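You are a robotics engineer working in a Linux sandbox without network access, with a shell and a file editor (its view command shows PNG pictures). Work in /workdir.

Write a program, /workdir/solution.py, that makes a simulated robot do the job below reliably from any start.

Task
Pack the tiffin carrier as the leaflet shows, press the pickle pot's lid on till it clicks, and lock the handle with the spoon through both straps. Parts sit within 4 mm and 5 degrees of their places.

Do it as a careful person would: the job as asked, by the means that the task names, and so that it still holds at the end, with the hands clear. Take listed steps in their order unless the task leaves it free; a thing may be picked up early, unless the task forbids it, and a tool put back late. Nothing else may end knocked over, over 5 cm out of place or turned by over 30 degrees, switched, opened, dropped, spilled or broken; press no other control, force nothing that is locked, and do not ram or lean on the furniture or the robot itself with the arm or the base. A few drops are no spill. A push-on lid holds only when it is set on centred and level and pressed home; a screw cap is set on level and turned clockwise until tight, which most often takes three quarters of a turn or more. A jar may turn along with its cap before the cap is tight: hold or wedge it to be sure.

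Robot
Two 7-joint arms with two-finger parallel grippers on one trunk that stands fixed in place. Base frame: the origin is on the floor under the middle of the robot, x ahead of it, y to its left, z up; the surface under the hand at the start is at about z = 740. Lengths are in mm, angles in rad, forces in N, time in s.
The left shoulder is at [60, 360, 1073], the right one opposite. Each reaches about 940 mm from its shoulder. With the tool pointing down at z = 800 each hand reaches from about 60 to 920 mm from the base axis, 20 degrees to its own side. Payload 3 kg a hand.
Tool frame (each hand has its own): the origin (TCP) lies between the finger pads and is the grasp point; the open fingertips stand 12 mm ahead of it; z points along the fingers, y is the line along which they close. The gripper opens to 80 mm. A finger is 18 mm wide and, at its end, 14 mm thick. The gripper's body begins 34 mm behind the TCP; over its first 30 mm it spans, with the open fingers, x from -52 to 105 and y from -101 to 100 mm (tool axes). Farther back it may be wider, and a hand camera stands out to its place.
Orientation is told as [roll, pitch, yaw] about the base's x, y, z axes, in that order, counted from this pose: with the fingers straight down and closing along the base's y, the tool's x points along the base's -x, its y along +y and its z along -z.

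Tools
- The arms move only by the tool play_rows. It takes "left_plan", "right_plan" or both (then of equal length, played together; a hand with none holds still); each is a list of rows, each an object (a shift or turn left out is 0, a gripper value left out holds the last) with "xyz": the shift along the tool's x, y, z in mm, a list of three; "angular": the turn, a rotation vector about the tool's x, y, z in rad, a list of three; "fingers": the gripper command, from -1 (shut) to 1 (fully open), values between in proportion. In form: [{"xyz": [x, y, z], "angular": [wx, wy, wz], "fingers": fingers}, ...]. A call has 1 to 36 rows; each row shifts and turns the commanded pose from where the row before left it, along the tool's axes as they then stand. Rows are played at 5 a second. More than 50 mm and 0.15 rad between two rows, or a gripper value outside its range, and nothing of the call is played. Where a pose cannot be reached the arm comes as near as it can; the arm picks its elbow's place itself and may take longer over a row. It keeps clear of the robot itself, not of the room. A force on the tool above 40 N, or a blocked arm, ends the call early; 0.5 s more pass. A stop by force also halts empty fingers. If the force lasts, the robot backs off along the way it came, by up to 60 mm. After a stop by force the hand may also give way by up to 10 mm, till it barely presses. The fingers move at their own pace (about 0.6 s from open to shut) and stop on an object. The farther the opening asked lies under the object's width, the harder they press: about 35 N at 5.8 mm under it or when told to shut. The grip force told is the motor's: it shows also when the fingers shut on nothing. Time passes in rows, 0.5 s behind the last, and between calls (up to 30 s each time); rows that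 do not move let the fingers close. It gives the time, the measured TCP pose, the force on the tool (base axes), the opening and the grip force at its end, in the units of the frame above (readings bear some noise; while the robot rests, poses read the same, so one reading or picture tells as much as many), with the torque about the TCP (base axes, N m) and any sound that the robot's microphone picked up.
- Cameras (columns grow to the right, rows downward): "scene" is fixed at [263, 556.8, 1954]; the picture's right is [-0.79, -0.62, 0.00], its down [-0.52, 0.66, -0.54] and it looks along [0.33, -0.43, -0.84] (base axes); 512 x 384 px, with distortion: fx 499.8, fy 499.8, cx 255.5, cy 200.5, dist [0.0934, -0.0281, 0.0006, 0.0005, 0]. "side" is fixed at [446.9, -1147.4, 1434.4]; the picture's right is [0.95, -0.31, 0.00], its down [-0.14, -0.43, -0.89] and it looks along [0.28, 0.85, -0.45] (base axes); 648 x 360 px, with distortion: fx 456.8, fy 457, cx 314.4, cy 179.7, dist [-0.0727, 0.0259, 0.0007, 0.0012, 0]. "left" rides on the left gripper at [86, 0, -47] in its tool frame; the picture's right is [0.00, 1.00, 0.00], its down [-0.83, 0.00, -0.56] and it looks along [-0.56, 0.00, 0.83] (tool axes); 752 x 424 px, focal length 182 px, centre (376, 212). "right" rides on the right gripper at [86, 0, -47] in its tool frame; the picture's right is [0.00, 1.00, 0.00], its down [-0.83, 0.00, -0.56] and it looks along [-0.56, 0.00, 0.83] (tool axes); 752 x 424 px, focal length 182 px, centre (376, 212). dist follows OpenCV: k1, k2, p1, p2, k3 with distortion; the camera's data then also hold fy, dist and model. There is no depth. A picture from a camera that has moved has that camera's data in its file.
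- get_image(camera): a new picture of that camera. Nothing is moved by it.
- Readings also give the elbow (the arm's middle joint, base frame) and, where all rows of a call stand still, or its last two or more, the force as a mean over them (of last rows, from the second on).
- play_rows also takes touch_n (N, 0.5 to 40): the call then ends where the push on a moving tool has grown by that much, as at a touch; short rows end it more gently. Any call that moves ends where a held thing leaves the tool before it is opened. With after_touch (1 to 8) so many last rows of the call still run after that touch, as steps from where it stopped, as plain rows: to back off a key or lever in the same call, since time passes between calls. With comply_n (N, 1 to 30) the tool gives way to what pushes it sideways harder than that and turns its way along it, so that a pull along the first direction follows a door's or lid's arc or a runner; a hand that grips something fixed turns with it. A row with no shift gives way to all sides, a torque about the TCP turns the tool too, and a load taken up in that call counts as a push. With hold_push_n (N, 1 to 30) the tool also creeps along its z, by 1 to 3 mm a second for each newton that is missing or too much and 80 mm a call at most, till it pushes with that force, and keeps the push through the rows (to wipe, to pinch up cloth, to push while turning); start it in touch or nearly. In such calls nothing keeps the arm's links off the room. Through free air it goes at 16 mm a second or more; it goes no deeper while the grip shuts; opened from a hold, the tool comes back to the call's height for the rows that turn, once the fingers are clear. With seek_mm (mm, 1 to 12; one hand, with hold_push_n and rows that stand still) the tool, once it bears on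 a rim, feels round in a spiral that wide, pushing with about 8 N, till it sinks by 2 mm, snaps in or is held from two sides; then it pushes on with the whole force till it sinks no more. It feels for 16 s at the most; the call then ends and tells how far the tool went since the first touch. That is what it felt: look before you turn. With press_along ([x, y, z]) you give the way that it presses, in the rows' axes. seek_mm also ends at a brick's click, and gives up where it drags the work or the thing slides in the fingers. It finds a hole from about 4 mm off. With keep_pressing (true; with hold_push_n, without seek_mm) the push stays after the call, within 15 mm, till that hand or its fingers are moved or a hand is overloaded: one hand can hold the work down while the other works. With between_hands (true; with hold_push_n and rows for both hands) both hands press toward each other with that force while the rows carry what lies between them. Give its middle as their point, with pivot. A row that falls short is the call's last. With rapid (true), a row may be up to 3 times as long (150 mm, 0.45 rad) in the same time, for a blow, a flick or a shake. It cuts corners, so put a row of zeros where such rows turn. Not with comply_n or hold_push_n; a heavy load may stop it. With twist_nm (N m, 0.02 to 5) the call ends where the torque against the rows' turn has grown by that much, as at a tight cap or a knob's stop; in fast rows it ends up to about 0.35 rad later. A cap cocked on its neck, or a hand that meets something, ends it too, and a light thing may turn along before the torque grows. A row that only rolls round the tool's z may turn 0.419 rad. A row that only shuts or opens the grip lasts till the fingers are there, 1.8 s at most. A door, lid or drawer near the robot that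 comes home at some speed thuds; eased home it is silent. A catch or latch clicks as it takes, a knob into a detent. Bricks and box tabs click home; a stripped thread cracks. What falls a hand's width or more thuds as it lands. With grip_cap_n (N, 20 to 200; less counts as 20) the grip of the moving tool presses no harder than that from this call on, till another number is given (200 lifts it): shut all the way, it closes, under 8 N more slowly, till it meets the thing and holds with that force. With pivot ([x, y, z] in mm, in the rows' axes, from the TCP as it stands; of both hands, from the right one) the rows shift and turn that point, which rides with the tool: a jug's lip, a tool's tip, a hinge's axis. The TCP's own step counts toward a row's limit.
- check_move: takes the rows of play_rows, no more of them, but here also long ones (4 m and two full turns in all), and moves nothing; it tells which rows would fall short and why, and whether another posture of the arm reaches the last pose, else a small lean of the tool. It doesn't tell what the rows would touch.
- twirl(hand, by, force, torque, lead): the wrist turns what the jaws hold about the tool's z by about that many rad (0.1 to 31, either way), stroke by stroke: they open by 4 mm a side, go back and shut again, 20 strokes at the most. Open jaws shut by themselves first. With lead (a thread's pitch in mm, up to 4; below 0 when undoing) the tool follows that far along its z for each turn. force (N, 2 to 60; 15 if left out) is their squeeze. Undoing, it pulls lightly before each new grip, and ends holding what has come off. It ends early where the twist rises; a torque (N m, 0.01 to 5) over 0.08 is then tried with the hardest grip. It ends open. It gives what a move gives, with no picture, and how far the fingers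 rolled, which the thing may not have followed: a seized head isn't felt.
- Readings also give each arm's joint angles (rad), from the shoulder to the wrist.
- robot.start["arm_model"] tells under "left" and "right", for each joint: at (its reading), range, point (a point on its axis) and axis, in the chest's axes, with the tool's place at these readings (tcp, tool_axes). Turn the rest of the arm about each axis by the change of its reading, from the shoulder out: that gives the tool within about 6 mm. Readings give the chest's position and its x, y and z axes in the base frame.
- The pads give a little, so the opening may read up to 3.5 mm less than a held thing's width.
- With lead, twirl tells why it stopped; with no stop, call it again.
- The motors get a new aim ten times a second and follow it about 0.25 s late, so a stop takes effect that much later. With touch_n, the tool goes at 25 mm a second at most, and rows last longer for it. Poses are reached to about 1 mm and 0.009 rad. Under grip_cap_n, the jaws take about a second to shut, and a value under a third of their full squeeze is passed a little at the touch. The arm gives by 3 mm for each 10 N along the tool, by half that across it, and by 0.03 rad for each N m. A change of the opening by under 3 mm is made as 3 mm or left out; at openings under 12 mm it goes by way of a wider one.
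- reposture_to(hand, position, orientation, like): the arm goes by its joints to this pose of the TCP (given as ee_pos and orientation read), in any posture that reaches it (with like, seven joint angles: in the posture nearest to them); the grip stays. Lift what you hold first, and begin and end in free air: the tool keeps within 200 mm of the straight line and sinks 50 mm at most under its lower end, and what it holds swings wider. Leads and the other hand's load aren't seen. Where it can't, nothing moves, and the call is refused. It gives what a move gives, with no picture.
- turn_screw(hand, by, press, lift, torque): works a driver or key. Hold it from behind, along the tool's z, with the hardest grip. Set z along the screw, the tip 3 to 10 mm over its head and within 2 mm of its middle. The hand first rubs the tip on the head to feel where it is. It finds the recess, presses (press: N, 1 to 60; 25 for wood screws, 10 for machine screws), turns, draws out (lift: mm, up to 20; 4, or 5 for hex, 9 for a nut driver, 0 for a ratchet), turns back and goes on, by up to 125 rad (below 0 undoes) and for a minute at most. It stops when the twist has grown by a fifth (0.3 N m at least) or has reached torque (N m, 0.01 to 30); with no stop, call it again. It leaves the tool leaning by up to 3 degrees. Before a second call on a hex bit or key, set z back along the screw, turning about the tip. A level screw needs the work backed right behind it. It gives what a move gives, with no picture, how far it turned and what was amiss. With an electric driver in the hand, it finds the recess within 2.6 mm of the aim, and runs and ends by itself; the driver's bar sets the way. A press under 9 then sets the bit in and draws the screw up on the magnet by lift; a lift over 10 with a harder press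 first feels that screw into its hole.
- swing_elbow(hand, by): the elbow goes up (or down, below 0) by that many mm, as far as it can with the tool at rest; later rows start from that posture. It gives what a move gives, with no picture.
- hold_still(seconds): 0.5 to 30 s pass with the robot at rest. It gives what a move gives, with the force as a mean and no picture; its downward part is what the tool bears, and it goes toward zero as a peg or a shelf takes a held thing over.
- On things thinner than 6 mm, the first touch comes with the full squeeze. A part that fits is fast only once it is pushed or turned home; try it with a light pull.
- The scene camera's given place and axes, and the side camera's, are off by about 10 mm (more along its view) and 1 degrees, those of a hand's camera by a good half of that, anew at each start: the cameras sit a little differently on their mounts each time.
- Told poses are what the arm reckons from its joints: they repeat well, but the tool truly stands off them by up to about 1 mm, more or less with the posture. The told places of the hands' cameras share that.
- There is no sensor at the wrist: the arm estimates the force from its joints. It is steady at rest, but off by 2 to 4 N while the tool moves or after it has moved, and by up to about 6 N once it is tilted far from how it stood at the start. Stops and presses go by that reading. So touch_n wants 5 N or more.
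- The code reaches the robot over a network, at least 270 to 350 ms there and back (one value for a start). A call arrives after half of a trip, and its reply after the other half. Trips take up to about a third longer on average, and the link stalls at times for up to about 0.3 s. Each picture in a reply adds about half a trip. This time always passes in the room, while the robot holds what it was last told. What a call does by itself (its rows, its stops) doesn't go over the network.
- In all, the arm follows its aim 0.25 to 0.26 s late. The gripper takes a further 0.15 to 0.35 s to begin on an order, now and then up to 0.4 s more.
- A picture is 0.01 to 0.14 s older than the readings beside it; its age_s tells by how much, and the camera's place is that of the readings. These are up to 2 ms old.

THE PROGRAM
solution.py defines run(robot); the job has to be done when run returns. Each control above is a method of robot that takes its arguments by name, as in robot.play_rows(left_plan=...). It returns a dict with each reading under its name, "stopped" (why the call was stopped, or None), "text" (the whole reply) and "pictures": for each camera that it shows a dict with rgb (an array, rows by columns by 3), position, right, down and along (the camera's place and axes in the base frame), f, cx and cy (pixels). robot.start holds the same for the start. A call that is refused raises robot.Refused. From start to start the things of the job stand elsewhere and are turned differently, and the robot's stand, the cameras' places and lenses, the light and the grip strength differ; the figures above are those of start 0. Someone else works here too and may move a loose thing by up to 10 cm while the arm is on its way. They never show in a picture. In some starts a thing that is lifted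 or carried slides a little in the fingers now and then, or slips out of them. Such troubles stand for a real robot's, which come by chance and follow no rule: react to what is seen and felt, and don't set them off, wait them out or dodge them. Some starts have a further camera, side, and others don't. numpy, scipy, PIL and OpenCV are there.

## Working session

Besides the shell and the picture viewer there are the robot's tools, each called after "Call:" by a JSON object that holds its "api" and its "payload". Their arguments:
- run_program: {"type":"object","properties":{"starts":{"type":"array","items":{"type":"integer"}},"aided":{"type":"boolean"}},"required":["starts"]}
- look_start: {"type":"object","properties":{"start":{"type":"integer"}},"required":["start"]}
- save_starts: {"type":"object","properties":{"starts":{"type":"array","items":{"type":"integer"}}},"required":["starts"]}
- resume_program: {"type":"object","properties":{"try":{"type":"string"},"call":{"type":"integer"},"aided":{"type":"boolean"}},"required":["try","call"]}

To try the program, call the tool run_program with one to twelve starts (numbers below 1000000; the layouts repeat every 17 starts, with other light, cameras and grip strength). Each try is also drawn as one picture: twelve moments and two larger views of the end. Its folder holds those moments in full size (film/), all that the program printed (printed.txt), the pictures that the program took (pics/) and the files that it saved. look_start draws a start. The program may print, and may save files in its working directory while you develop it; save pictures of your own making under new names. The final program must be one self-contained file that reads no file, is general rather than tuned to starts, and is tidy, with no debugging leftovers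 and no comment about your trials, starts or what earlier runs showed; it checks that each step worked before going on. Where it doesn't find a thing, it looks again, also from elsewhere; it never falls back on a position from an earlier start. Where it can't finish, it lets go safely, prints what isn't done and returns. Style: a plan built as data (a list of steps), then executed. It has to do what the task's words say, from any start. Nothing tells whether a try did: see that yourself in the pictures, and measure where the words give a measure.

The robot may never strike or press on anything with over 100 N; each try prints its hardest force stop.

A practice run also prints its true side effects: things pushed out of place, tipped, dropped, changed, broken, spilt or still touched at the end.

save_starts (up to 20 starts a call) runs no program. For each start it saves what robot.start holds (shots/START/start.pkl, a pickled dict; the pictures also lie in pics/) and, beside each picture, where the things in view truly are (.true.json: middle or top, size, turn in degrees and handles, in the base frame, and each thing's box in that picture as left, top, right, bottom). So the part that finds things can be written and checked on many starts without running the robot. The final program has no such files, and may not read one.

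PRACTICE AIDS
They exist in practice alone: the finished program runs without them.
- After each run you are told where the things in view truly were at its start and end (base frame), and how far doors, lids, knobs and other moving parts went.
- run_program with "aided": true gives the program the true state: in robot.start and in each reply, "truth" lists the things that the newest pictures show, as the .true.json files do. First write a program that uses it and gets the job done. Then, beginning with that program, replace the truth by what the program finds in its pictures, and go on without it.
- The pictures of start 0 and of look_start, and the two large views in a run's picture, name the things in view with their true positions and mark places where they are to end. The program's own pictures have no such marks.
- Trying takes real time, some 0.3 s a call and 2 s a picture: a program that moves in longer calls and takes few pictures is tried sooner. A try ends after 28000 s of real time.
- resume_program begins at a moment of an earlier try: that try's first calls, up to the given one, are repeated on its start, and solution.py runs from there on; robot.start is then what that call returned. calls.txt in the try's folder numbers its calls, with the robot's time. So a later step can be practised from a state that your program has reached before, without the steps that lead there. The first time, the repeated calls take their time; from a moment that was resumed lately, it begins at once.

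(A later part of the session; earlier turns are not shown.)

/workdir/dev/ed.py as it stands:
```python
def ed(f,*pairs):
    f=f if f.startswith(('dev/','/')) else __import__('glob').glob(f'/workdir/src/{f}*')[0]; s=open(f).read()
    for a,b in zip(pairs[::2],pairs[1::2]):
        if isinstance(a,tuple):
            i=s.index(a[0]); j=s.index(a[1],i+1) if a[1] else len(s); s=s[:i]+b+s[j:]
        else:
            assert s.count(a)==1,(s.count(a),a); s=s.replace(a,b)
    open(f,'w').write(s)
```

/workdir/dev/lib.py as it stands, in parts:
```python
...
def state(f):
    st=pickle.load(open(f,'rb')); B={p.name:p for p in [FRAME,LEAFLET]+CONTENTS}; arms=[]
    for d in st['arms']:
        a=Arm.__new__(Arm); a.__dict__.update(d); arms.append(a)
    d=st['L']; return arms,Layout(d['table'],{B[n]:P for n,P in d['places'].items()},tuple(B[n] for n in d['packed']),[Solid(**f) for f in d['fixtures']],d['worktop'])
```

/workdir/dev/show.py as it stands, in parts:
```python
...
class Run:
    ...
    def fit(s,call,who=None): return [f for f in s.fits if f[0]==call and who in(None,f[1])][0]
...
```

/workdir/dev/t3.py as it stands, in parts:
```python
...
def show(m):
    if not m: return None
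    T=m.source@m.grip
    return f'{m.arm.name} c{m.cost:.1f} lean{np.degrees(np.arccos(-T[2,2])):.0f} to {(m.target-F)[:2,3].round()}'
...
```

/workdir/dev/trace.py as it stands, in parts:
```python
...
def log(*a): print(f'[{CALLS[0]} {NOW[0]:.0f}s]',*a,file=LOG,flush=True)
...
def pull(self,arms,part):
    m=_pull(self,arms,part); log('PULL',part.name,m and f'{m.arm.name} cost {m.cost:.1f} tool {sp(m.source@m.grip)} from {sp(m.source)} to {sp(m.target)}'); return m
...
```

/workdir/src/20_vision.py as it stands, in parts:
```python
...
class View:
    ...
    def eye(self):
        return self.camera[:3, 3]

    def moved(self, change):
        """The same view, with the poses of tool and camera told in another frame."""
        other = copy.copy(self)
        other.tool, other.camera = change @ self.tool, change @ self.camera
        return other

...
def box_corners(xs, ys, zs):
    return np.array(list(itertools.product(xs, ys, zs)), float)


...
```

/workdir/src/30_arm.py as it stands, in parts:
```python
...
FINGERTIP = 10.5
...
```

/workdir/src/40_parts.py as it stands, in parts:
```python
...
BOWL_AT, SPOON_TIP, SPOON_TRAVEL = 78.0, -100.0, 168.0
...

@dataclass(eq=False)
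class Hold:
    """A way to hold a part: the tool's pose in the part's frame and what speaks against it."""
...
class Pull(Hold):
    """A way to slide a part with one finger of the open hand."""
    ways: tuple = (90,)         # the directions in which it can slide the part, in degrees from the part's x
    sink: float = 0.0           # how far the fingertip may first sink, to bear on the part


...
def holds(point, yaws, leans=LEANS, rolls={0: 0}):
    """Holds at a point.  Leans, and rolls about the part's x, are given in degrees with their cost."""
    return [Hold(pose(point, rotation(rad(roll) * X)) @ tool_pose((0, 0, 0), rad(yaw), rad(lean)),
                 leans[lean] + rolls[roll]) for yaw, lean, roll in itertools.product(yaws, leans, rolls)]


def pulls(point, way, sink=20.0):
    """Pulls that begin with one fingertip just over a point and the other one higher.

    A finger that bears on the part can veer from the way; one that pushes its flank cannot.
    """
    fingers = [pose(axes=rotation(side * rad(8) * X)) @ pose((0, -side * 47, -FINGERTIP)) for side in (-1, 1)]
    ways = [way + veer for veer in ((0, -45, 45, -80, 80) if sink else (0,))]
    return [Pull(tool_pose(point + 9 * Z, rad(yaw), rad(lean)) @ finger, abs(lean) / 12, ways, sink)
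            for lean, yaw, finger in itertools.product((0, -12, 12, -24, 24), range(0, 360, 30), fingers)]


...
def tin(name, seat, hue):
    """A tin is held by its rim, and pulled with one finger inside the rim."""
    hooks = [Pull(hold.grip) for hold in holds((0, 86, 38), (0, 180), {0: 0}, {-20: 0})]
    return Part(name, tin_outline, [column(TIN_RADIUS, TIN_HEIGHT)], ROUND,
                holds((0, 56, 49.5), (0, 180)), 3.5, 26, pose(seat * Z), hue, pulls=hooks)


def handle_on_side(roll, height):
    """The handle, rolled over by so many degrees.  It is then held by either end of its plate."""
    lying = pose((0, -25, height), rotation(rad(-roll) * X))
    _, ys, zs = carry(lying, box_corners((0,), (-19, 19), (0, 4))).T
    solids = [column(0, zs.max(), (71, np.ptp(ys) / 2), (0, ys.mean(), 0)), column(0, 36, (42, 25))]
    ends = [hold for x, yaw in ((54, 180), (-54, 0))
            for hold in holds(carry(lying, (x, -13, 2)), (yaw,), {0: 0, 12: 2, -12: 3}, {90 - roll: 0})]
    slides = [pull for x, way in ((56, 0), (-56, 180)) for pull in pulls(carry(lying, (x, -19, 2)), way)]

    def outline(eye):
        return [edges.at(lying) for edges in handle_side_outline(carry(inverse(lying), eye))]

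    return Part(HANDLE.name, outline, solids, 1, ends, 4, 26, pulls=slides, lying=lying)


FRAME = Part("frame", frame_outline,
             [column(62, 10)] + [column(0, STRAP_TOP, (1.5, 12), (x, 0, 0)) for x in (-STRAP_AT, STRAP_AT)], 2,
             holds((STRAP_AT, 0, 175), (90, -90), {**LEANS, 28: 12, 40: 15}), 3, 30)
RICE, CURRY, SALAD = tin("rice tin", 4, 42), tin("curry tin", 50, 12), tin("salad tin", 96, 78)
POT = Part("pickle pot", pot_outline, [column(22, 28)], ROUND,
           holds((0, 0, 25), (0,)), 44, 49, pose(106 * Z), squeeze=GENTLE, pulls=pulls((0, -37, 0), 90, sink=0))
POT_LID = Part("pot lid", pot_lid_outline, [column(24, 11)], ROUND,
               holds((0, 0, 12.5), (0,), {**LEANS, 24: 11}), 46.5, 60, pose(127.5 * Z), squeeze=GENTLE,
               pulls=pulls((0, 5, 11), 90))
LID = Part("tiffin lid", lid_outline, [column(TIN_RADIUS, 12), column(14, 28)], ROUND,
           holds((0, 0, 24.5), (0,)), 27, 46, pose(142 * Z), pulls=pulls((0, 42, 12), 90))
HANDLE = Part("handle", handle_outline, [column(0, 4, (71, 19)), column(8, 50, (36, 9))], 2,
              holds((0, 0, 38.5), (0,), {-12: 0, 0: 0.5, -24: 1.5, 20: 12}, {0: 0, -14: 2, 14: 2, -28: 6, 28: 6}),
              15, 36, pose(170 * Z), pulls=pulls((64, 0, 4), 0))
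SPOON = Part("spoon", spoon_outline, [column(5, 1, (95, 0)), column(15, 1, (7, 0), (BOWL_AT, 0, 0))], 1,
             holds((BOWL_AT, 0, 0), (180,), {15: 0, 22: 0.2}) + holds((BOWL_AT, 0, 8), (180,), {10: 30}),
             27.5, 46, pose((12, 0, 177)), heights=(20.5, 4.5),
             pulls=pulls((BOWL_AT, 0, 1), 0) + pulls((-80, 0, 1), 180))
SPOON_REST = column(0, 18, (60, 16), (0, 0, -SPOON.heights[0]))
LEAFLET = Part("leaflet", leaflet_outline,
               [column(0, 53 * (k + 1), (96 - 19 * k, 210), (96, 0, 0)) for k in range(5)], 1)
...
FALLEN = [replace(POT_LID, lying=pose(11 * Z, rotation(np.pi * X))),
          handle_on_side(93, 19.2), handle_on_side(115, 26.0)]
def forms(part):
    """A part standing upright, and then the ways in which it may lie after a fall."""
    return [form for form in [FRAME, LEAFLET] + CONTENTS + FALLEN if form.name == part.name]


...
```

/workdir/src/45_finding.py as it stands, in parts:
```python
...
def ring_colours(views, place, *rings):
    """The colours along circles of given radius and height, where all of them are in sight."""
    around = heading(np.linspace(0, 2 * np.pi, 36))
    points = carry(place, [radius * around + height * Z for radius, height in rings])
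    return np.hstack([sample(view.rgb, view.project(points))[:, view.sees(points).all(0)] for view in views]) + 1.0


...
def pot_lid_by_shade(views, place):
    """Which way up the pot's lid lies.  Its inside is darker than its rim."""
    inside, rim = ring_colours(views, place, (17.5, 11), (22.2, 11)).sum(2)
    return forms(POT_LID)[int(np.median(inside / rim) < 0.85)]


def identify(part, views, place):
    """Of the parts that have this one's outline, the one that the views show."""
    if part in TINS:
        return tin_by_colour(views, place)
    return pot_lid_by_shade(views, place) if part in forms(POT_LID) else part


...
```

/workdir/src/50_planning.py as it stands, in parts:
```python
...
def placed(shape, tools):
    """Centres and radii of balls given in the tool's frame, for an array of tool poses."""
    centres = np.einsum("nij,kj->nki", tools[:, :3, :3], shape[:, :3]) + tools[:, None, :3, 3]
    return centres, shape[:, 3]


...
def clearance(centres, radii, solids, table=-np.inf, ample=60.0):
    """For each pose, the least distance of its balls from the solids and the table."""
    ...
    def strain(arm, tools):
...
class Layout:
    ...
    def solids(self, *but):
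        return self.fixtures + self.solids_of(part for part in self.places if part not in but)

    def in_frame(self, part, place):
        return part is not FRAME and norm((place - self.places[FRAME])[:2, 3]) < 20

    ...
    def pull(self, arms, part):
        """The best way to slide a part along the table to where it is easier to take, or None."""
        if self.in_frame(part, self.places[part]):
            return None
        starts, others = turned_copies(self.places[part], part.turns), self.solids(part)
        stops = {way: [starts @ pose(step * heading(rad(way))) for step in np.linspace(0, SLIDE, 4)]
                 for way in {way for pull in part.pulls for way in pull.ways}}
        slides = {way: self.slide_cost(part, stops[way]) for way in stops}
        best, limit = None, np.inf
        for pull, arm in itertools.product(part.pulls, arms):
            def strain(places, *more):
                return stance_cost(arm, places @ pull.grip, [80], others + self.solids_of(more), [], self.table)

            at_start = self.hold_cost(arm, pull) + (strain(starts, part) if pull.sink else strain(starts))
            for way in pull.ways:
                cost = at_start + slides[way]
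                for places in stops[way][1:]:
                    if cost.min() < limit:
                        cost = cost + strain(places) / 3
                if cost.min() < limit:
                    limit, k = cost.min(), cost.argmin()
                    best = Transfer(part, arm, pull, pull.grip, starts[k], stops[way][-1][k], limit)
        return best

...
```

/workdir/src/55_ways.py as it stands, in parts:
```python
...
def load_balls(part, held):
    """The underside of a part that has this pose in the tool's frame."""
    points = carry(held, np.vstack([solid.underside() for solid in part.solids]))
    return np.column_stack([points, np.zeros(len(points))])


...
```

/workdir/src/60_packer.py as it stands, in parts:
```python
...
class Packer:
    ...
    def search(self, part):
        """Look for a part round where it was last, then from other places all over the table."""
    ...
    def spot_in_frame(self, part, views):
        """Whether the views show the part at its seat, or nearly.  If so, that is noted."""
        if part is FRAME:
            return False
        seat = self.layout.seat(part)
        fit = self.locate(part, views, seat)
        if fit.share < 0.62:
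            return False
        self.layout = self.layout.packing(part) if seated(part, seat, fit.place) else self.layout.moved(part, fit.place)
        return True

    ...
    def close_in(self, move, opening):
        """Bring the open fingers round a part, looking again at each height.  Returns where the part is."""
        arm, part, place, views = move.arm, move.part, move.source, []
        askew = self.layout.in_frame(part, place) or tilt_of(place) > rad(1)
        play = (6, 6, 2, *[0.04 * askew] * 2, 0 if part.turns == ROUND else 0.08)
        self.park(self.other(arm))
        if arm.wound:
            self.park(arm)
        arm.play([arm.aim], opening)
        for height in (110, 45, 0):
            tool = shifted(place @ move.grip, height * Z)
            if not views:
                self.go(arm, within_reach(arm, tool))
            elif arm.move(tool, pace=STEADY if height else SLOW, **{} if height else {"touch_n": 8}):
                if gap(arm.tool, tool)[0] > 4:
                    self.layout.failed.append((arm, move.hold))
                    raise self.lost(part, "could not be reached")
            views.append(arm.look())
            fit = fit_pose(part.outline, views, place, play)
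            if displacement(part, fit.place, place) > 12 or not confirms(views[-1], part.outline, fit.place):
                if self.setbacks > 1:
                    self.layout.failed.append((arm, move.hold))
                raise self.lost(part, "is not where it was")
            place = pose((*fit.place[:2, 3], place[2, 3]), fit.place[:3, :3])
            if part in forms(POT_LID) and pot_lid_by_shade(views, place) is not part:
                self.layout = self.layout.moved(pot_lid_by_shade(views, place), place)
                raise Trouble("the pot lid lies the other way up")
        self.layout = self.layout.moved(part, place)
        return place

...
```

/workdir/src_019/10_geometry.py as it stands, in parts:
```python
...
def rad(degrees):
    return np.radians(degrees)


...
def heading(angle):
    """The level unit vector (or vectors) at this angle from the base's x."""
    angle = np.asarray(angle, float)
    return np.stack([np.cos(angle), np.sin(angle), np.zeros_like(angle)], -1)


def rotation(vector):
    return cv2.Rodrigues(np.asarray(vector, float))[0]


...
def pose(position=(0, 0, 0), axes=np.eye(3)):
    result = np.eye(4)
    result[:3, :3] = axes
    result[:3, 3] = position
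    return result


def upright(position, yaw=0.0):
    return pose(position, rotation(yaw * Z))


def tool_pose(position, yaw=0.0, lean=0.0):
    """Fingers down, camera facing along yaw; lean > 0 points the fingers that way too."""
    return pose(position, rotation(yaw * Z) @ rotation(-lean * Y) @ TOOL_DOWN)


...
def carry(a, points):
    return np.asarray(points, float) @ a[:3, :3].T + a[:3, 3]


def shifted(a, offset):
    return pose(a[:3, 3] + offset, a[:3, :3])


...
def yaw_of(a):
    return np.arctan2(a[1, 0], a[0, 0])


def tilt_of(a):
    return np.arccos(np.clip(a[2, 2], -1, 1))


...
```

```bash
cd /workdir && cat > /tmp/e.py <<'EOF'
exec(open('dev/ed.py').read())
ed('45','''def identify(part, views, place):''','''def shows_knob(views, place):
    """Whether the tiffin lid's dark knob is there.  The lid's rim alone looks like a tin's."""
    knob, steel = ring_colours(views, place, (7, 27), (40, 11)).sum(2)
    return len(knob) > 0 and np.median(knob / steel) < 0.65


def identify(part, views, place):''')
ed('60','if fit.share < 0.62:','if fit.share < 0.62 or (part is LID and not shows_knob(views, fit.place)):',
'askew = self.layout.in_frame(part, place) or tilt_of(place) > rad(1)',
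'askew = self.layout.in_frame(part, place) or tilt_of(place) > rad(1) or part in self.fallen',
'''            if part in forms(POT_LID) and pot_lid_by_shade(views, place) is not part:
                self.layout = self.layout.moved(pot_lid_by_shade(views, place), place)
''','''            if part in forms(POT_LID) and pot_lid_by_shade(views, fit.place) is not part:
                self.layout = self.layout.moved(pot_lid_by_shade(views, fit.place), place)
''')
ed('60',' or part in self.fallen',' or self.setbacks > 1')
ed('40',('def pulls(point','@dataclass(eq=False)\nclass Part'),'''def pulls(point, ways, sink):
    """Pulls that begin with one fingertip at a point and the other one higher."""
    result = []
    for lean, yaw, side in itertools.product((0, -12, 12, -24, 24), range(0, 360, 30), (-1, 1)):
        tool = tool_pose((0, 0, 0), rad(yaw), rad(lean)) @ pose(axes=rotation(side * rad(8) * X))
        tip = carry(tool, box_corners((-9, 9), (side * 40, side * 54), (FINGERTIP,)))
        result.append(Pull(shifted(tool, point - np.r_[tip.mean(0)[:2], tip[:, 2].min()]), abs(lean) / 12, ways, sink))
    return result


def drags(point):
    """Pulls with a finger that bears on the part at a point."""
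    return pulls(point + 7 * Z, (90, 45, 135, 10, 170), 20)


def pushes(*points):
    """Pulls with a finger that comes from one of these points and meets the part's flank."""
    return [pull for x, y, z in points for pull in pulls((x, y, z), (round(np.degrees(np.arctan2(-y, -x))),), 0)]


''',
'''    ways: tuple = (90,)         # the directions in which it can slide the part, in degrees from the part's x
    sink: float = 0.0           # how far the fingertip may first sink, to bear on the part''',
'''    ways: tuple = (90,)         # the directions in which it can slide the part, in degrees from the part's x
    sink: float = 20.0          # how far the fingertip first sinks, unless it meets the part''',
'holds((0, 86, 38), (0, 180)','holds((0, 86, 58), (0, 180)',
'''    slides = [pull for x, way in ((56, 0), (-56, 180)) for pull in pulls(carry(lying, (x, -19, 2)), way)]
''','''    flanks = pushes((0, ys.min() - 19, 10), (0, 44, 5), (-61, 12, 5), (61, 12, 5))
''','pulls=slides','pulls=flanks',
'pulls=pulls((0, -37, 0), 90, sink=0))','pulls=pushes((0, -40, 7)))',
'pulls=pulls((0, 5, 11), 90))','pulls=drags((0, 5, 11)))',
'pulls=pulls((0, 42, 12), 90))','pulls=pushes((0, -32, 18), (0, -76, 3)))',
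'pulls=pulls((64, 0, 4), 0))','pulls=pushes((-60, 0, 25), (60, 0, 25), (0, -37, 1), (0, 37, 1)))',
'pulls=pulls((BOWL_AT, 0, 1), 0) + pulls((-80, 0, 1), 180))','pulls=pulls((BOWL_AT, 0, 8), (0, 180), 20))')
ed('50','(strain(starts, part) if pull.sink else strain(starts))','strain(starts, part)')
EOF
python3 /tmp/e.py; cat > dev/y3.py <<'EOF'
exec(open('/workdir/dev/show.py').read())
t=time.time()
# lower finger check
p=pushes((0,-40,7))[0]; print(carry(p.grip,[(0,-47,FINGERTIP),(0,47,FINGERTIP)]))
p=pushes((0,-40,7))[1]; print(carry(p.grip,[(0,-47,FINGERTIP),(0,47,FINGERTIP)]))
for run,form,xy,yaw in (('054_start6',HANDLE,(828,-73),91),('054_start3',FALLEN[2],None,None)):
    arms,L=state(f'/workdir/runs/{run}/state_9.st')
    print(run,'frame',L.places[FRAME][:3,3],'leaflet',L.places[LEAFLET][:3,3],np.degrees(yaw_of(L.places[LEAFLET])))
    if xy: P=upright((*xy,740),rad(yaw))
    else:
        m=[l for l in open(f'/workdir/runs/{run}/log.txt') if 'detect handle [' in l][-1]; print(m)
        x=re.search(r'\[ *([-\d.]+) +([-\d.]+) +[\d.]+ *\] y([-\d.]+)',m); P=upright((float(x[1]),float(x[2]),740),rad(float(x[3])))
    L=L.moved(form,P)
    for k in range(4):
        t=time.time()
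        mv=(L.next_transfer if form is HANDLE else L.pick_up)(arms,form)
        if mv: print(' take',mv.arm.name,mv.cost); break
        mv=L.pull(arms,form)
        if not mv: print(' no pull'); break
        print(' pull',mv.arm.name,round(mv.cost,1),mv.source[:2,3],mv.target[:2,3],f'{time.time()-t:.1f}s'); L=L.moved(form,mv.target)
EOF
python3 dev/y3.py
```

```text
[[  0.    -40.      7.974]
 [  0.     53.085  21.056]]
[[   0.    -133.085   21.056]
 [   0.     -40.       7.974]]
054_start6 frame [713.135 -15.768 740.   ] leaflet [963.051  -2.603 740.   ] 6.780094501285737
 no pull
054_start3 frame [728.711 215.839 740.   ] leaflet [977.191 286.823 740.   ] -11.419819973570565
[393 636s]  detect handle [924.9 267.5 739.5] y-155.6 t0.0 0.80/440 TRUE [923, 268, 755] z727 y24 t116

 no pull
```

```bash
cd /workdir && cat > /tmp/e.py <<'EOF'
exec(open('dev/ed.py').read())
ed('40','''{0: 0, -14: 2, 14: 2, -28: 6, 28: 6}),
              15, 36,''','''{0: 0, -14: 2, 14: 2, -28: 6, 28: 6})
              + holds((25, 0, 38.5), (0,), {-24: 14, -36: 15, -48: 18}, {0: 0, -20: 2, 20: 2}),
              15, 36,''')
EOF
python3 /tmp/e.py; cat > dev/fuzz4.py <<'EOF'
exec(open('/workdir/dev/show.py').read())
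import multiprocessing as mp, collections, os
cv2.setNumThreads(1)
CASES={'handle':(HANDLE,9),'side':(FALLEN[2],9),'lid':(LID,8),'potlid':(POT_LID,6),'potlid180':(FALLEN[0],6),'pot':(POT,5),'tin':(SALAD,4),'spoon':(SPOON,10)}
def job(a):
    key,s,seed=a; form,n=CASES[key]; rng=np.random.default_rng(seed*100+s)
    f=f'/workdir/runs/054_start{s}/state_{n}.st'
    if not os.path.exists(f): return None
    arms,L=state(f); part=forms(form)[0]; F=L.places[FRAME][:3,3]; src=L.places[part][:3,3]
    for _ in range(200):
        a=np.arctan2(*(src-F)[1::-1])+rng.normal()*.7; r=rng.uniform(80,220)
        P=upright(F+r*heading(a)+(form.heights[-1])*Z,rng.uniform(-np.pi,np.pi))
        if P[0,3]>570 and clearance(*placed(load_balls(form,np.eye(4)),P[None]),L.solids(part))[0]>0: break
    L=L.moved(form,P); res=''
    for k in range(5):
        mv=(L.next_transfer if form is part else L.pick_up)(arms,form)
        if mv: return key,res+('T' if mv.hold.cost<14 or form is not HANDLE else 'E'),round(r),s,P[:2,3].round()
        mv=L.pull(arms,form)
        if not mv: break
        res+='p'; L=L.moved(form,mv.target)
    return key,res+'X',round(r),s,P[:2,3].round()
keys=sys.argv[1].split(',')
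with mp.Pool(2) as p: R=[r for r in p.map(job,[(k,s,seed) for k in keys for s in range(12) for seed in range(int(sys.argv[2]))]) if r]
for k in keys:
    print(k,dict(collections.Counter(r[1] for r in R if r[0]==k)),'| X at',[(r[2],r[3],*r[4].astype(int).tolist()) for r in R if r[0]==k and r[1][-1]=='X'][:10])
EOF
python3 dev/y3.py | tail -7; time python3 dev/fuzz4.py handle,side,lid,potlid,potlid180,pot,tin,spoon 6
```

```text
 [   0.     -40.       7.974]]
054_start6 frame [713.135 -15.768 740.   ] leaflet [963.051  -2.603 740.   ] 6.780094501285737
 take right 32.8458888046752
054_start3 frame [728.711 215.839 740.   ] leaflet [977.191 286.823 740.   ] -11.419819973570565
[393 636s]  detect handle [924.9 267.5 739.5] y-155.6 t0.0 0.80/440 TRUE [923, 268, 755] z727 y24 t116

 no pull
handle {'pT': 3, 'T': 26, 'E': 4, 'X': 3} | X at [(113, 3, 842, 208), (86, 6, 750, -93), (114, 8, 759, 59)]
side {'pX': 4, 'T': 22, 'X': 8, 'pT': 2} | X at [(118, 0, 769, -71), (113, 3, 842, 208), (111, 3, 812, 142), (124, 3, 845, 173), (211, 3, 836, 34), (128, 6, 782, -124), (112, 6, 683, -123), (114, 8, 759, 59), (157, 8, 795, 28), (218, 8, 818, -52)]
lid {'T': 58, 'X': 1, 'pX': 1} | X at [(135, 3, 859, 255), (124, 3, 808, 119)]
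potlid {'T': 65, 'pT': 3, 'X': 4} | X at [(218, 6, 906, 88), (89, 9, 832, 84), (109, 10, 867, 142), (176, 10, 913, 190)]
potlid180 {'T': 65, 'pT': 3, 'X': 4} | X at [(218, 6, 906, 88), (89, 9, 832, 84), (109, 10, 867, 142), (176, 10, 913, 190)]
pot {'T': 67, 'pT': 2, 'X': 3} | X at [(218, 6, 891, 111), (218, 8, 867, 87), (89, 9, 809, 119)]
tin {'T': 68, 'pT': 4} | X at []
spoon {'T': 12, 'pppppX': 5, 'pT': 4, 'X': 2, 'ppT': 1} | X at [(216, 0, 633, -151), (157, 6, 605, 97), (169, 8, 791, 176), (157, 8, 776, -10), (164, 8, 762, -35), (176, 10, 643, 183), (116, 10, 675, 119)]
real	3m29.602s
user	4m30.229s
sys	0m0.116s
```

```bash
cd /workdir && ls runs | tail -8 && wc -l src/*.py && cat dev/build.py
```

```text
054_start3
054_start4
054_start5
054_start6
054_start7
054_start8
054_start9
055_start10
    17 src/00_head.py
    91 src/10_geometry.py
   260 src/20_vision.py
   119 src/25_calibration.py
   189 src/30_arm.py
   349 src/40_parts.py
   180 src/45_finding.py
   371 src/50_planning.py
    79 src/55_ways.py
   612 src/60_packer.py
    34 src/70_plan.py
  2301 total
import glob,sys,base64,pickle
# build.py [extra files...]  -> solution.py
s=''.join(open(f).read() for f in sorted(glob.glob('/workdir/src/*.py')))
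for f in sys.argv[1:]:
    if f.endswith('.st'):
        b=open(f,'rb').read(); s+='\nSTATE=%r\n'%base64.b64encode(b); print('resume at call',pickle.loads(b)['call'])
    elif '=' in f: s+='\n'+f+'\n'
    else: s+='\n'+open(f).read()
compile(s,'solution.py','exec')
open('/workdir/solution.py','w').write(s.rstrip('\n')+'\n')
```

```bash
cd /workdir && cat src/00_head.py src/10_geometry.py src/20_vision.py src/25_calibration.py
```

```text
"""Pack a tiffin carrier with two arms.

The job is a list of steps (PLAN, at the end of the file).  Every step looks
for its part, takes it, measures how it lies in the fingers, sets it in its
place and looks at the result.  Lengths are in mm and angles in rad; a pose is
a 4 x 4 matrix in the robot's base frame.
"""
import contextlib
import copy
import itertools
from dataclasses import dataclass, field, replace

import cv2
import numpy as np
from scipy.optimize import least_squares
from scipy.spatial.transform import Rotation

# ---------------------------------------------------------------- geometry

X, Y, Z = np.eye(3)
TOOL_DOWN = np.diag([-1.0, 1.0, -1.0])


def rad(degrees):
    return np.radians(degrees)


def wrap(angle, period=2 * np.pi):
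    return (angle + period / 2) % period - period / 2


def norm(v):
    return np.linalg.norm(v, axis=-1)


def unit(v):
    return v / np.maximum(norm(v), 1e-9)[..., None]


def heading(angle):
    """The level unit vector (or vectors) at this angle from the base's x."""
    angle = np.asarray(angle, float)
    return np.stack([np.cos(angle), np.sin(angle), np.zeros_like(angle)], -1)


def rotation(vector):
    return cv2.Rodrigues(np.asarray(vector, float))[0]


def rotation_vector(matrix):
    return Rotation.from_matrix(matrix[:3, :3]).as_rotvec()


def pose(position=(0, 0, 0), axes=np.eye(3)):
    result = np.eye(4)
    result[:3, :3] = axes
    result[:3, 3] = position
    return result


def upright(position, yaw=0.0):
    return pose(position, rotation(yaw * Z))


def tool_pose(position, yaw=0.0, lean=0.0):
    """Fingers down, camera facing along yaw; lean > 0 points the fingers that way too."""
    return pose(position, rotation(yaw * Z) @ rotation(-lean * Y) @ TOOL_DOWN)


def inverse(a):
    return pose(-a[:3, :3].T @ a[:3, 3], a[:3, :3].T)


def carry(a, points):
    return np.asarray(points, float) @ a[:3, :3].T + a[:3, 3]


def shifted(a, offset):
    return pose(a[:3, 3] + offset, a[:3, :3])


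def nudged(a, step):
    """Pose a after a small shift and turn (six numbers) in its own axes."""
    return a @ pose(step[:3], rotation(step[3:6]))


def turned_copies(place, turns):
    return np.array([place @ upright((0, 0, 0), 2 * np.pi * k / turns) for k in range(turns)])


def yaw_of(a):
    return np.arctan2(a[1, 0], a[0, 0])


def tilt_of(a):
    return np.arccos(np.clip(a[2, 2], -1, 1))


def gap(a, b):
    """Distance and angle between two poses."""
    return norm(a[:3, 3] - b[:3, 3]), norm(rotation_vector(inverse(a) @ b))


def between(a, b, share):
    turn = rotation_vector(inverse(a) @ b)
    return pose(a[:3, 3] + share * (b[:3, 3] - a[:3, 3]), a[:3, :3] @ rotation(share * turn))


# ---------------------------------------------------------------- pictures

CAMERA_DIP = np.arctan2(0.5624, 0.8269)
NOMINAL_MOUNT = pose((86, 0, -47), np.array([
    [0, -np.cos(CAMERA_DIP), -np.sin(CAMERA_DIP)],
    [1, 0, 0],
    [0, -np.sin(CAMERA_DIP), np.cos(CAMERA_DIP)]]))


def sample(image, uv):
    """Interpolated values of an image at an array of pixel positions (n x m x 2)."""
    uv = np.nan_to_num(uv).astype(np.float32)
    return cv2.remap(image, uv[..., 0], uv[..., 1], cv2.INTER_CUBIC, borderMode=cv2.BORDER_REPLICATE)


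class View:
    """A hand camera's picture, with the pose of the tool and of the camera."""

    def __init__(self, picture, mount, opening, told_mount):
        axes = np.column_stack([picture["right"], picture["down"], picture["along"]])
        told = pose(picture["position"], Rotation.from_matrix(axes).as_matrix())
        self.tool = told @ inverse(told_mount)
        self.camera = self.tool @ mount
        self.opening = opening
        self.rgb = np.ascontiguousarray(picture["rgb"])
        self.focal = float(picture["f"])
        self.centre = np.array([picture["cx"], picture["cy"]], float) - 0.5
        self.layers = {}
        self.load = []

    @property
    def eye(self):
        return self.camera[:3, 3]

    def moved(self, change):
        """The same view, with the poses of tool and camera told in another frame."""
        other = copy.copy(self)
        other.tool, other.camera = change @ self.tool, change @ self.camera
        return other

    def layer(self, name):
        """The picture as grey, as colour, or as the strength of white, red or blue."""
        if name not in self.layers:
            rgb = self.rgb.astype(np.float32)
            red, green, blue = cv2.split(rgb)
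            self.layers[name] = {"grey": lambda: (red + green + blue) / 3,
                                 "colour": lambda: rgb,
                                 "white": lambda: rgb.min(2),
                                 "red": lambda: red - (green + blue) / 2,
                                 "blue": lambda: blue - (red + green) / 2}[name]()
        return self.layers[name]

    def project(self, points):
        local = carry(inverse(self.camera), points)
        depth = np.where(local[..., 2:] > 5, local[..., 2:], np.nan)
        return local[..., :2] / depth * self.focal + self.centre

    def rays(self, uv):
        """Directions, in the camera's axes, of pixel positions."""
        flat = (np.asarray(uv, float) - self.centre) / self.focal
        return np.concatenate([flat, np.ones_like(flat[..., :1])], -1)

    def inside(self, uv, margin=3):
        height, width = self.rgb.shape[:2]
        return ((uv[..., 0] > margin) & (uv[..., 0] < width - 1 - margin)
                & (uv[..., 1] > margin) & (uv[..., 1] < height - 1 - margin))

    def sees(self, points):
        uv = self.project(points)
        inside = self.inside(uv)
        pixel = np.where(inside[..., None], uv, 0).round().astype(int)
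        return inside & (self.cover()[pixel[..., 1], pixel[..., 0]] == 0)

    def past(self, load):
        """The same view with a load in the way: convex clouds of points in the tool's frame."""
        other = copy.copy(self)
        other.load = load
        return other

    def cover(self):
        """Mask of what the own hand and its load hide."""
        mask = np.zeros(self.rgb.shape[:2], np.uint8)
        for solid in hand_in_picture(self.opening) + self.load:
            uv = self.project(carry(self.tool, solid))
            uv = uv[np.isfinite(uv).all(1)]
            if len(uv) > 2:
                corners = cv2.convexHull(np.clip(uv, -3000, 3000).round().astype(np.int32))
                cv2.fillConvexPoly(mask, corners, 1)
        return cv2.dilate(mask, np.ones((5, 5), np.uint8))


def box_corners(xs, ys, zs):
    return np.array(list(itertools.product(xs, ys, zs)), float)


def drum(radius, low, high):
    """Points that span an upright cylinder."""
    ring = radius * heading(np.linspace(0, 2 * np.pi, 36, endpoint=False))
    return np.vstack([ring + low * Z, ring + high * Z])


def hand_in_picture(opening):
    """The convex parts of the hand that its own camera sees, in the tool's frame."""
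    half = opening / 2
    parts = [box_corners((-22, 22), (-103, 103), (-60, -34))]
    for side in (-1, 1):
        pad = box_corners((-9.5, 9.5), (half - 1, half + 15), (-6, 11))
        shank = np.vstack([box_corners((-11, 11), (half + 8, half + 17), (-5,)),
                           box_corners((-11, 11), (half + 12, half + 28), (-21, -36))])
        parts += [pad * (1, side, 1), shank * (1, side, 1)]
    return parts


@dataclass
class Edges:
    """Points on a thing's edges, in its own frame.

    along and outward are directions at each point.  contrast is +1 where the
    inner side is the brighter in the named layer, -1 where it is the darker and
    0 where either may be.
    """
    points: np.ndarray
    along: np.ndarray
    outward: np.ndarray
    contrast: int = 0
    layer: str = "colour"
    weight: float = 1.0

    def only(self, chosen):
        return Edges(self.points[chosen], self.along[chosen], self.outward[chosen],
                     self.contrast, self.layer, self.weight)

    def at(self, place):
        axes = place[:3, :3].T
        return Edges(carry(place, self.points), self.along @ axes, self.outward @ axes,
                     self.contrast, self.layer, self.weight)


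def merged(outline):
    """The same edges in as few groups as their looks allow."""
    groups = {}
    for edges in outline:
        groups.setdefault((edges.contrast, edges.layer, edges.weight), []).append(edges)
    return [Edges(*(np.vstack([getattr(edges, name) for edges in group]) for name in ("points", "along", "outward")),
                  *look) for look, group in groups.items()]


def line(start, end, outward, spacing=2.0, count=None, **look):
    start, end = np.asarray(start, float), np.asarray(end, float)
    count = count or max(2, round(norm(end - start) / spacing) + 1)
    points = np.linspace(start, end, count)
    return Edges(points, np.tile(unit(end - start), (count, 1)),
                 np.tile(np.asarray(outward, float), (count, 1)), **look)


def circle(radius, height, count=90, **look):
    angles = np.linspace(0, 2 * np.pi, count, endpoint=False)
    return Edges(radius * heading(angles) + height * Z, heading(angles + np.pi / 2), heading(angles), **look)


def edge_profiles(view, edges, reach, cover=None):
    """Strength of the picture's edges across the model's edges (given in the base frame).

    Returns the indices of the points in sight, their pixels and normals, the
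    offsets searched and the strength at each of them.
    """
    uv = view.project(edges.points)
    tangent = unit(view.project(edges.points + 0.3 * edges.along) - uv)
    normal = tangent[:, ::-1] * (1, -1)
    normal *= np.sign(np.sum(normal * (view.project(edges.points + 0.3 * edges.outward) - uv), 1))[:, None]
    seen = np.flatnonzero(view.inside(uv) & np.isfinite(normal).all(1))
    if cover is not None:
        pixel = uv[seen].round().astype(int)
        seen = seen[cover[pixel[:, 1], pixel[:, 0]] == 0]
    uv, tangent, normal = uv[seen], tangent[seen], normal[seen]
    offsets = np.arange(-reach - 1, reach + 1.01, 0.5)
    if not len(seen):
        return seen, uv, normal, offsets[1:-1], np.zeros((0, len(offsets) - 2))
    track = uv[:, None] + offsets[None, :, None] * normal[:, None]
    image = view.layer(edges.layer)
    profile = sum(sample(image, track + k * tangent[:, None]) for k in (-1, 0, 1)) / 3
    slope = profile[:, :-2] - profile[:, 2:]
    if slope.ndim == 3:
        strength = norm(slope) / np.sqrt(3)
    else:
        strength = slope * edges.contrast if edges.contrast else np.abs(slope)
    return seen, uv, normal, offsets[1:-1], strength


def find_edges(view, edges, reach, cover=None, faint=2.5):
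    """For each model point in sight, the picture's edge near it.

    Returns indices, the edge's pixels, the normals there and a trust from 0 to 1.
    """
    seen, uv, normal, offsets, strength = edge_profiles(view, edges, reach, cover)
    middle = strength[:, 1:-1]
    peak = (middle >= strength[:, :-2]) & (middle > strength[:, 2:]) & (middle > faint)
    merit = np.sqrt(np.where(peak, middle, 0)) * np.exp(-0.5 * (offsets[1:-1] / reach) ** 2)
    rows, best = np.arange(len(seen)), merit.argmax(1) + 1
    before, top, after = (strength[rows, best + k] for k in (-1, 0, 1))
    shift = offsets[best] + 0.25 * (before - after) / np.minimum(before - 2 * top + after, -1e-6)
    found = peak[rows, best - 1]
    trust = np.where(found, top / (np.abs(top) + 8), 0)
    return seen, uv + np.where(found, shift, 0)[:, None] * normal, normal, trust


@dataclass
class Fit:
    """A fitted pose, the share of the model's visible edges that the pictures confirm, and their number."""
    place: np.ndarray
    share: float
    count: int


def fit_pose(outline, views, guess, play, reaches=(6, 3, 1.5, 1.5)):
    """Refine a thing's pose till its edges lie on those in the pictures.

    outline(eye) gives the thing's edges as seen from a point of its own frame.
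    play is how far the pose may be off the guess: three shifts and three turns
    in the thing's axes, 0 for what is known.
    """
    free = np.flatnonzero(play)
    stiffness = np.diag(1 / np.square(np.asarray(play, float)[free]))
    covers = [view.cover() for view in views]
    place, misses, trusts, weights = guess, np.zeros(0), np.zeros(0), np.zeros(0)
    for reach in reaches:
        hits = []
        for number, (view, cover) in enumerate(zip(views, covers)):
            for edges in merged(outline(carry(inverse(place), view.eye))):
                seen, uv, normal, trust = find_edges(view, edges.at(place), reach, cover)
                hits.append((np.full(len(seen), number), edges.points[seen], view.rays(uv)[:, :2],
                             normal * view.focal, trust, np.full(len(seen), edges.weight)))
        numbers, points, aims, normals, trusts, weights = (np.concatenate(column) for column in zip(*hits))
        if len(points) < 8:
            return Fit(guess, 0.0, 0)
        for _ in range(5):
            to_camera = np.array([inverse(view.camera) @ place for view in views])[numbers]
            local = np.einsum("nij,nj->ni", to_camera[:, :3, :3], points) + to_camera[:, :3, 3]
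            flat = local[:, :2] / local[:, 2:]
            misses = np.sum((flat - aims) * normals, 1)
            slope = np.column_stack([normals, -np.sum(normals * flat, 1)]) / local[:, 2:]
            slope = np.einsum("ni,nij->nj", slope, to_camera[:, :3, :3])
            slope = np.hstack([slope, np.cross(points, slope)])[:, free]
            say = weights * trusts ** 2 / (1 + (misses / (0.3 * reach)) ** 2)
            off_guess = inverse(guess) @ place
            off_guess = np.r_[off_guess[:3, 3], rotation_vector(off_guess)][free]
            step = np.zeros(6)
            step[free] = -np.linalg.solve(slope.T @ (slope * say[:, None]) + stiffness,
                                          slope.T @ (say * misses) + stiffness @ off_guess)
            place = nudged(place, step)
    confirmed = (trusts > 0.35) & (np.abs(misses) < 0.8)
    return Fit(place, float(np.sum(weights * confirmed) / weights.sum()), int(confirmed.sum()))


def fit_along(outline, views, guess, play):
    """The best fit of a thing that may have been slid some way along its x."""
    fits = [fit_pose(outline, views, guess @ pose(slid * X), play) for slid in range(-18, 19, 6)]
    return max(fits, key=lambda fit: fit.share)


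# ---------------------------------------------------------------- hand cameras

def told_shift(views, readings):
    """By how much the views' tool poses lie beside those that the arm has read, in the tool's axes.

    The readings bear a small bias in the base's axes, so a shift of that size counts as none.
    """
    terms = [np.c_[tool[:3, :3], np.eye(3)] for tool in readings] + [0.3 * np.eye(3, 6, 3)]
    offsets = [(view.tool - tool)[:3, 3] for view, tool in zip(views, readings)] + [np.zeros(3)]
    shift = np.linalg.lstsq(np.vstack(terms), np.concatenate(offsets), rcond=None)[0][:3]
    return shift * (norm(shift) > 1.5)


def finger_edges(opening):
    """Edges of the fingers' bright side faces, in the tool's frame."""
    white = dict(contrast=1, layer="grey", spacing=1.0)
    result = []
    for side in (-1, 1):
        def at(x, y, z):
            return x, side * (opening / 2 + y), z
        result += [line(at(9, 9.42, -3), at(9, 9.42, 8.5), -side * Y, **white),
                   line(at(9, 14.51, -3), at(9, 14.51, 8.5), side * Y, **white),
                   line(at(9, 10.8, 10.43), at(9, 13, 10.43), Z, weight=2, **white),
                   line(at(10.5, 15.64, -7), at(10.5, 24.27, -20), side * Y, **white),
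                   line(at(10.5, 25.5, -23), at(10.5, 25.5, -28), side * Y, **white),
                   line(at(10.5, 15, -30.14), at(10.5, 25, -30.14), -Z, **white)]
    return result


def features(view):
    grey = cv2.createCLAHE(2.0, (6, 4)).apply(cv2.cvtColor(view.rgb, cv2.COLOR_RGB2GRAY))
    free = 255 - 255 * cv2.dilate(view.cover(), np.ones((45, 45), np.uint8))
    sift = cv2.SIFT_create(2500, contrastThreshold=0.02, enable_precise_upscale=True)
    marks, looks = sift.detectAndCompute(grey, free)
    if looks is None:
        return np.zeros((0, 2)), np.zeros(0), np.zeros((0, 128), np.float32)
    return (np.array([mark.pt for mark in marks]), np.array([mark.size for mark in marks]),
            np.sqrt(looks / looks.sum(1, keepdims=True)))


def matched_rays(views):
    """Pairs of rays to one spot of the room: view numbers, both rays and a weight."""
    found = [features(view) for view in views]
    pairs = []
    for i, j in itertools.combinations(range(len(views)), 2):
        (uv_i, size_i, look_i), (uv_j, size_j, look_j) = found[i], found[j]
        if norm(views[i].eye - views[j].eye) < 40 or min(len(uv_i), len(uv_j)) < 2:
            continue
        alike = look_i @ look_j.T
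        rows, partner = np.arange(len(uv_i)), alike.argmax(1)
        mutual = alike.argmax(0)[partner] == rows
        second, first = np.sort(np.partition(alike, -2, axis=1)[:, -2:], axis=1).T
        ray_i, ray_j = views[i].rays(uv_i), views[j].rays(uv_j[partner])
        a, b = unit(ray_i) @ views[i].camera[:3, :3].T, unit(ray_j) @ views[j].camera[:3, :3].T
        base, across = views[j].eye - views[i].eye, np.cross(a, b)
        meet_ahead = np.all([np.sum(np.cross(base, ray) * across, 1) > 200 * norm(across) ** 2 for ray in (a, b)], 0)
        good = mutual & (1 - first < 0.64 * (1 - second)) & (np.abs(across @ unit(base)) < 0.06) & meet_ahead
        weight = 1 / np.maximum(1, np.maximum(size_i, size_j[partner]) / 3)
        pairs.append(np.column_stack([rows * 0 + i, rows * 0 + j, ray_i, ray_j, weight])[good])
    return np.vstack(pairs) if pairs else np.zeros((0, 9))


def ray_misses(views, pairs, mount):
    """By how many pixels matched rays miss each other with the camera on this mount."""
    cameras = np.array([view.tool @ mount for view in views])
    one, other = cameras[pairs[:, 0].astype(int)], cameras[pairs[:, 1].astype(int)]
    a = np.einsum("nij,nj->ni", one[:, :3, :3], pairs[:, 2:5])
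    b = np.einsum("nij,nj->ni", other[:, :3, :3], pairs[:, 5:8])
    base = other[:, :3, 3] - one[:, :3, 3]
    slope_a = np.einsum("nji,nj->ni", one[:, :3, :2], np.cross(b, base))
    slope_b = np.einsum("nji,nj->ni", other[:, :3, :2], np.cross(base, a))
    miss = np.sum(np.cross(base, a) * b, 1) / np.hypot(norm(slope_a), norm(slope_b))
    return miss * views[0].focal * pairs[:, 8]


def calibrate_mount(views, needed):
    """Where the camera really sits on the hand, from views of the room and of the own fingers.

    Returns None if the views disagree, or if less than the needed share of the fingers' edges lies in place.
    """
    pairs = matched_rays(views)
    if len(pairs) < 60:
        return None
    scale = np.array([1, 1, 1, 0.01, 0.01, 0.01])

    def mount(x):
        return nudged(NOMINAL_MOUNT, x * scale)

    def finger_misses(x, points, pixels, normals):
        local = carry(inverse(mount(x)), points)
        uv = local[:, :2] / local[:, 2:] * views[0].focal + views[0].centre
        return np.sum((uv - pixels) * normals, 1)

    def with_fingers(x):
        """The mount refined on the fingers' edges, and the share of these edges that then lie in place."""
        for reach in (5, 3, 1.5):
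            hits = []
            for view in views:
                view.camera = view.tool @ mount(x)
                for edges in finger_edges(view.opening):
                    seen, uv, normal, trust = find_edges(view, edges.at(view.tool), reach, faint=12)
                    hits.append((edges.points[seen], uv, normal, 0.4 * edges.weight * trust))
            *marks, weights = (np.concatenate(column) for column in zip(*hits))
            x = least_squares(lambda x: np.r_[ray_misses(views, pairs, mount(x)), weights * finger_misses(x, *marks)],
                              x, loss="cauchy", f_scale=0.15 * reach).x
        return x, np.mean([np.mean((weights > 0) & (np.abs(finger_misses(x, *marks)) < 0.6))
                           for *marks, weights in hits if len(weights)])

    x = np.zeros(6)
    for slack in (3, 1, 0.3):
        x = least_squares(lambda x: ray_misses(views, pairs, mount(x)), x, loss="cauchy", f_scale=slack).x
    along_fingers = np.r_[NOMINAL_MOUNT[2, :3], 0, 0, 0]     # the room tells little about that shift
    x, share = max((with_fingers(x + shift * along_fingers) for shift in range(-6, 7, 2)), key=lambda fit: fit[1])
    for view in views:
        view.camera = view.tool @ mount(x)
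    agreed = share > needed and np.mean(np.abs(ray_misses(views, pairs, mount(x))) < 1) > 0.4
    return mount(x) if agreed and norm(x[:3]) < 35 else None
```

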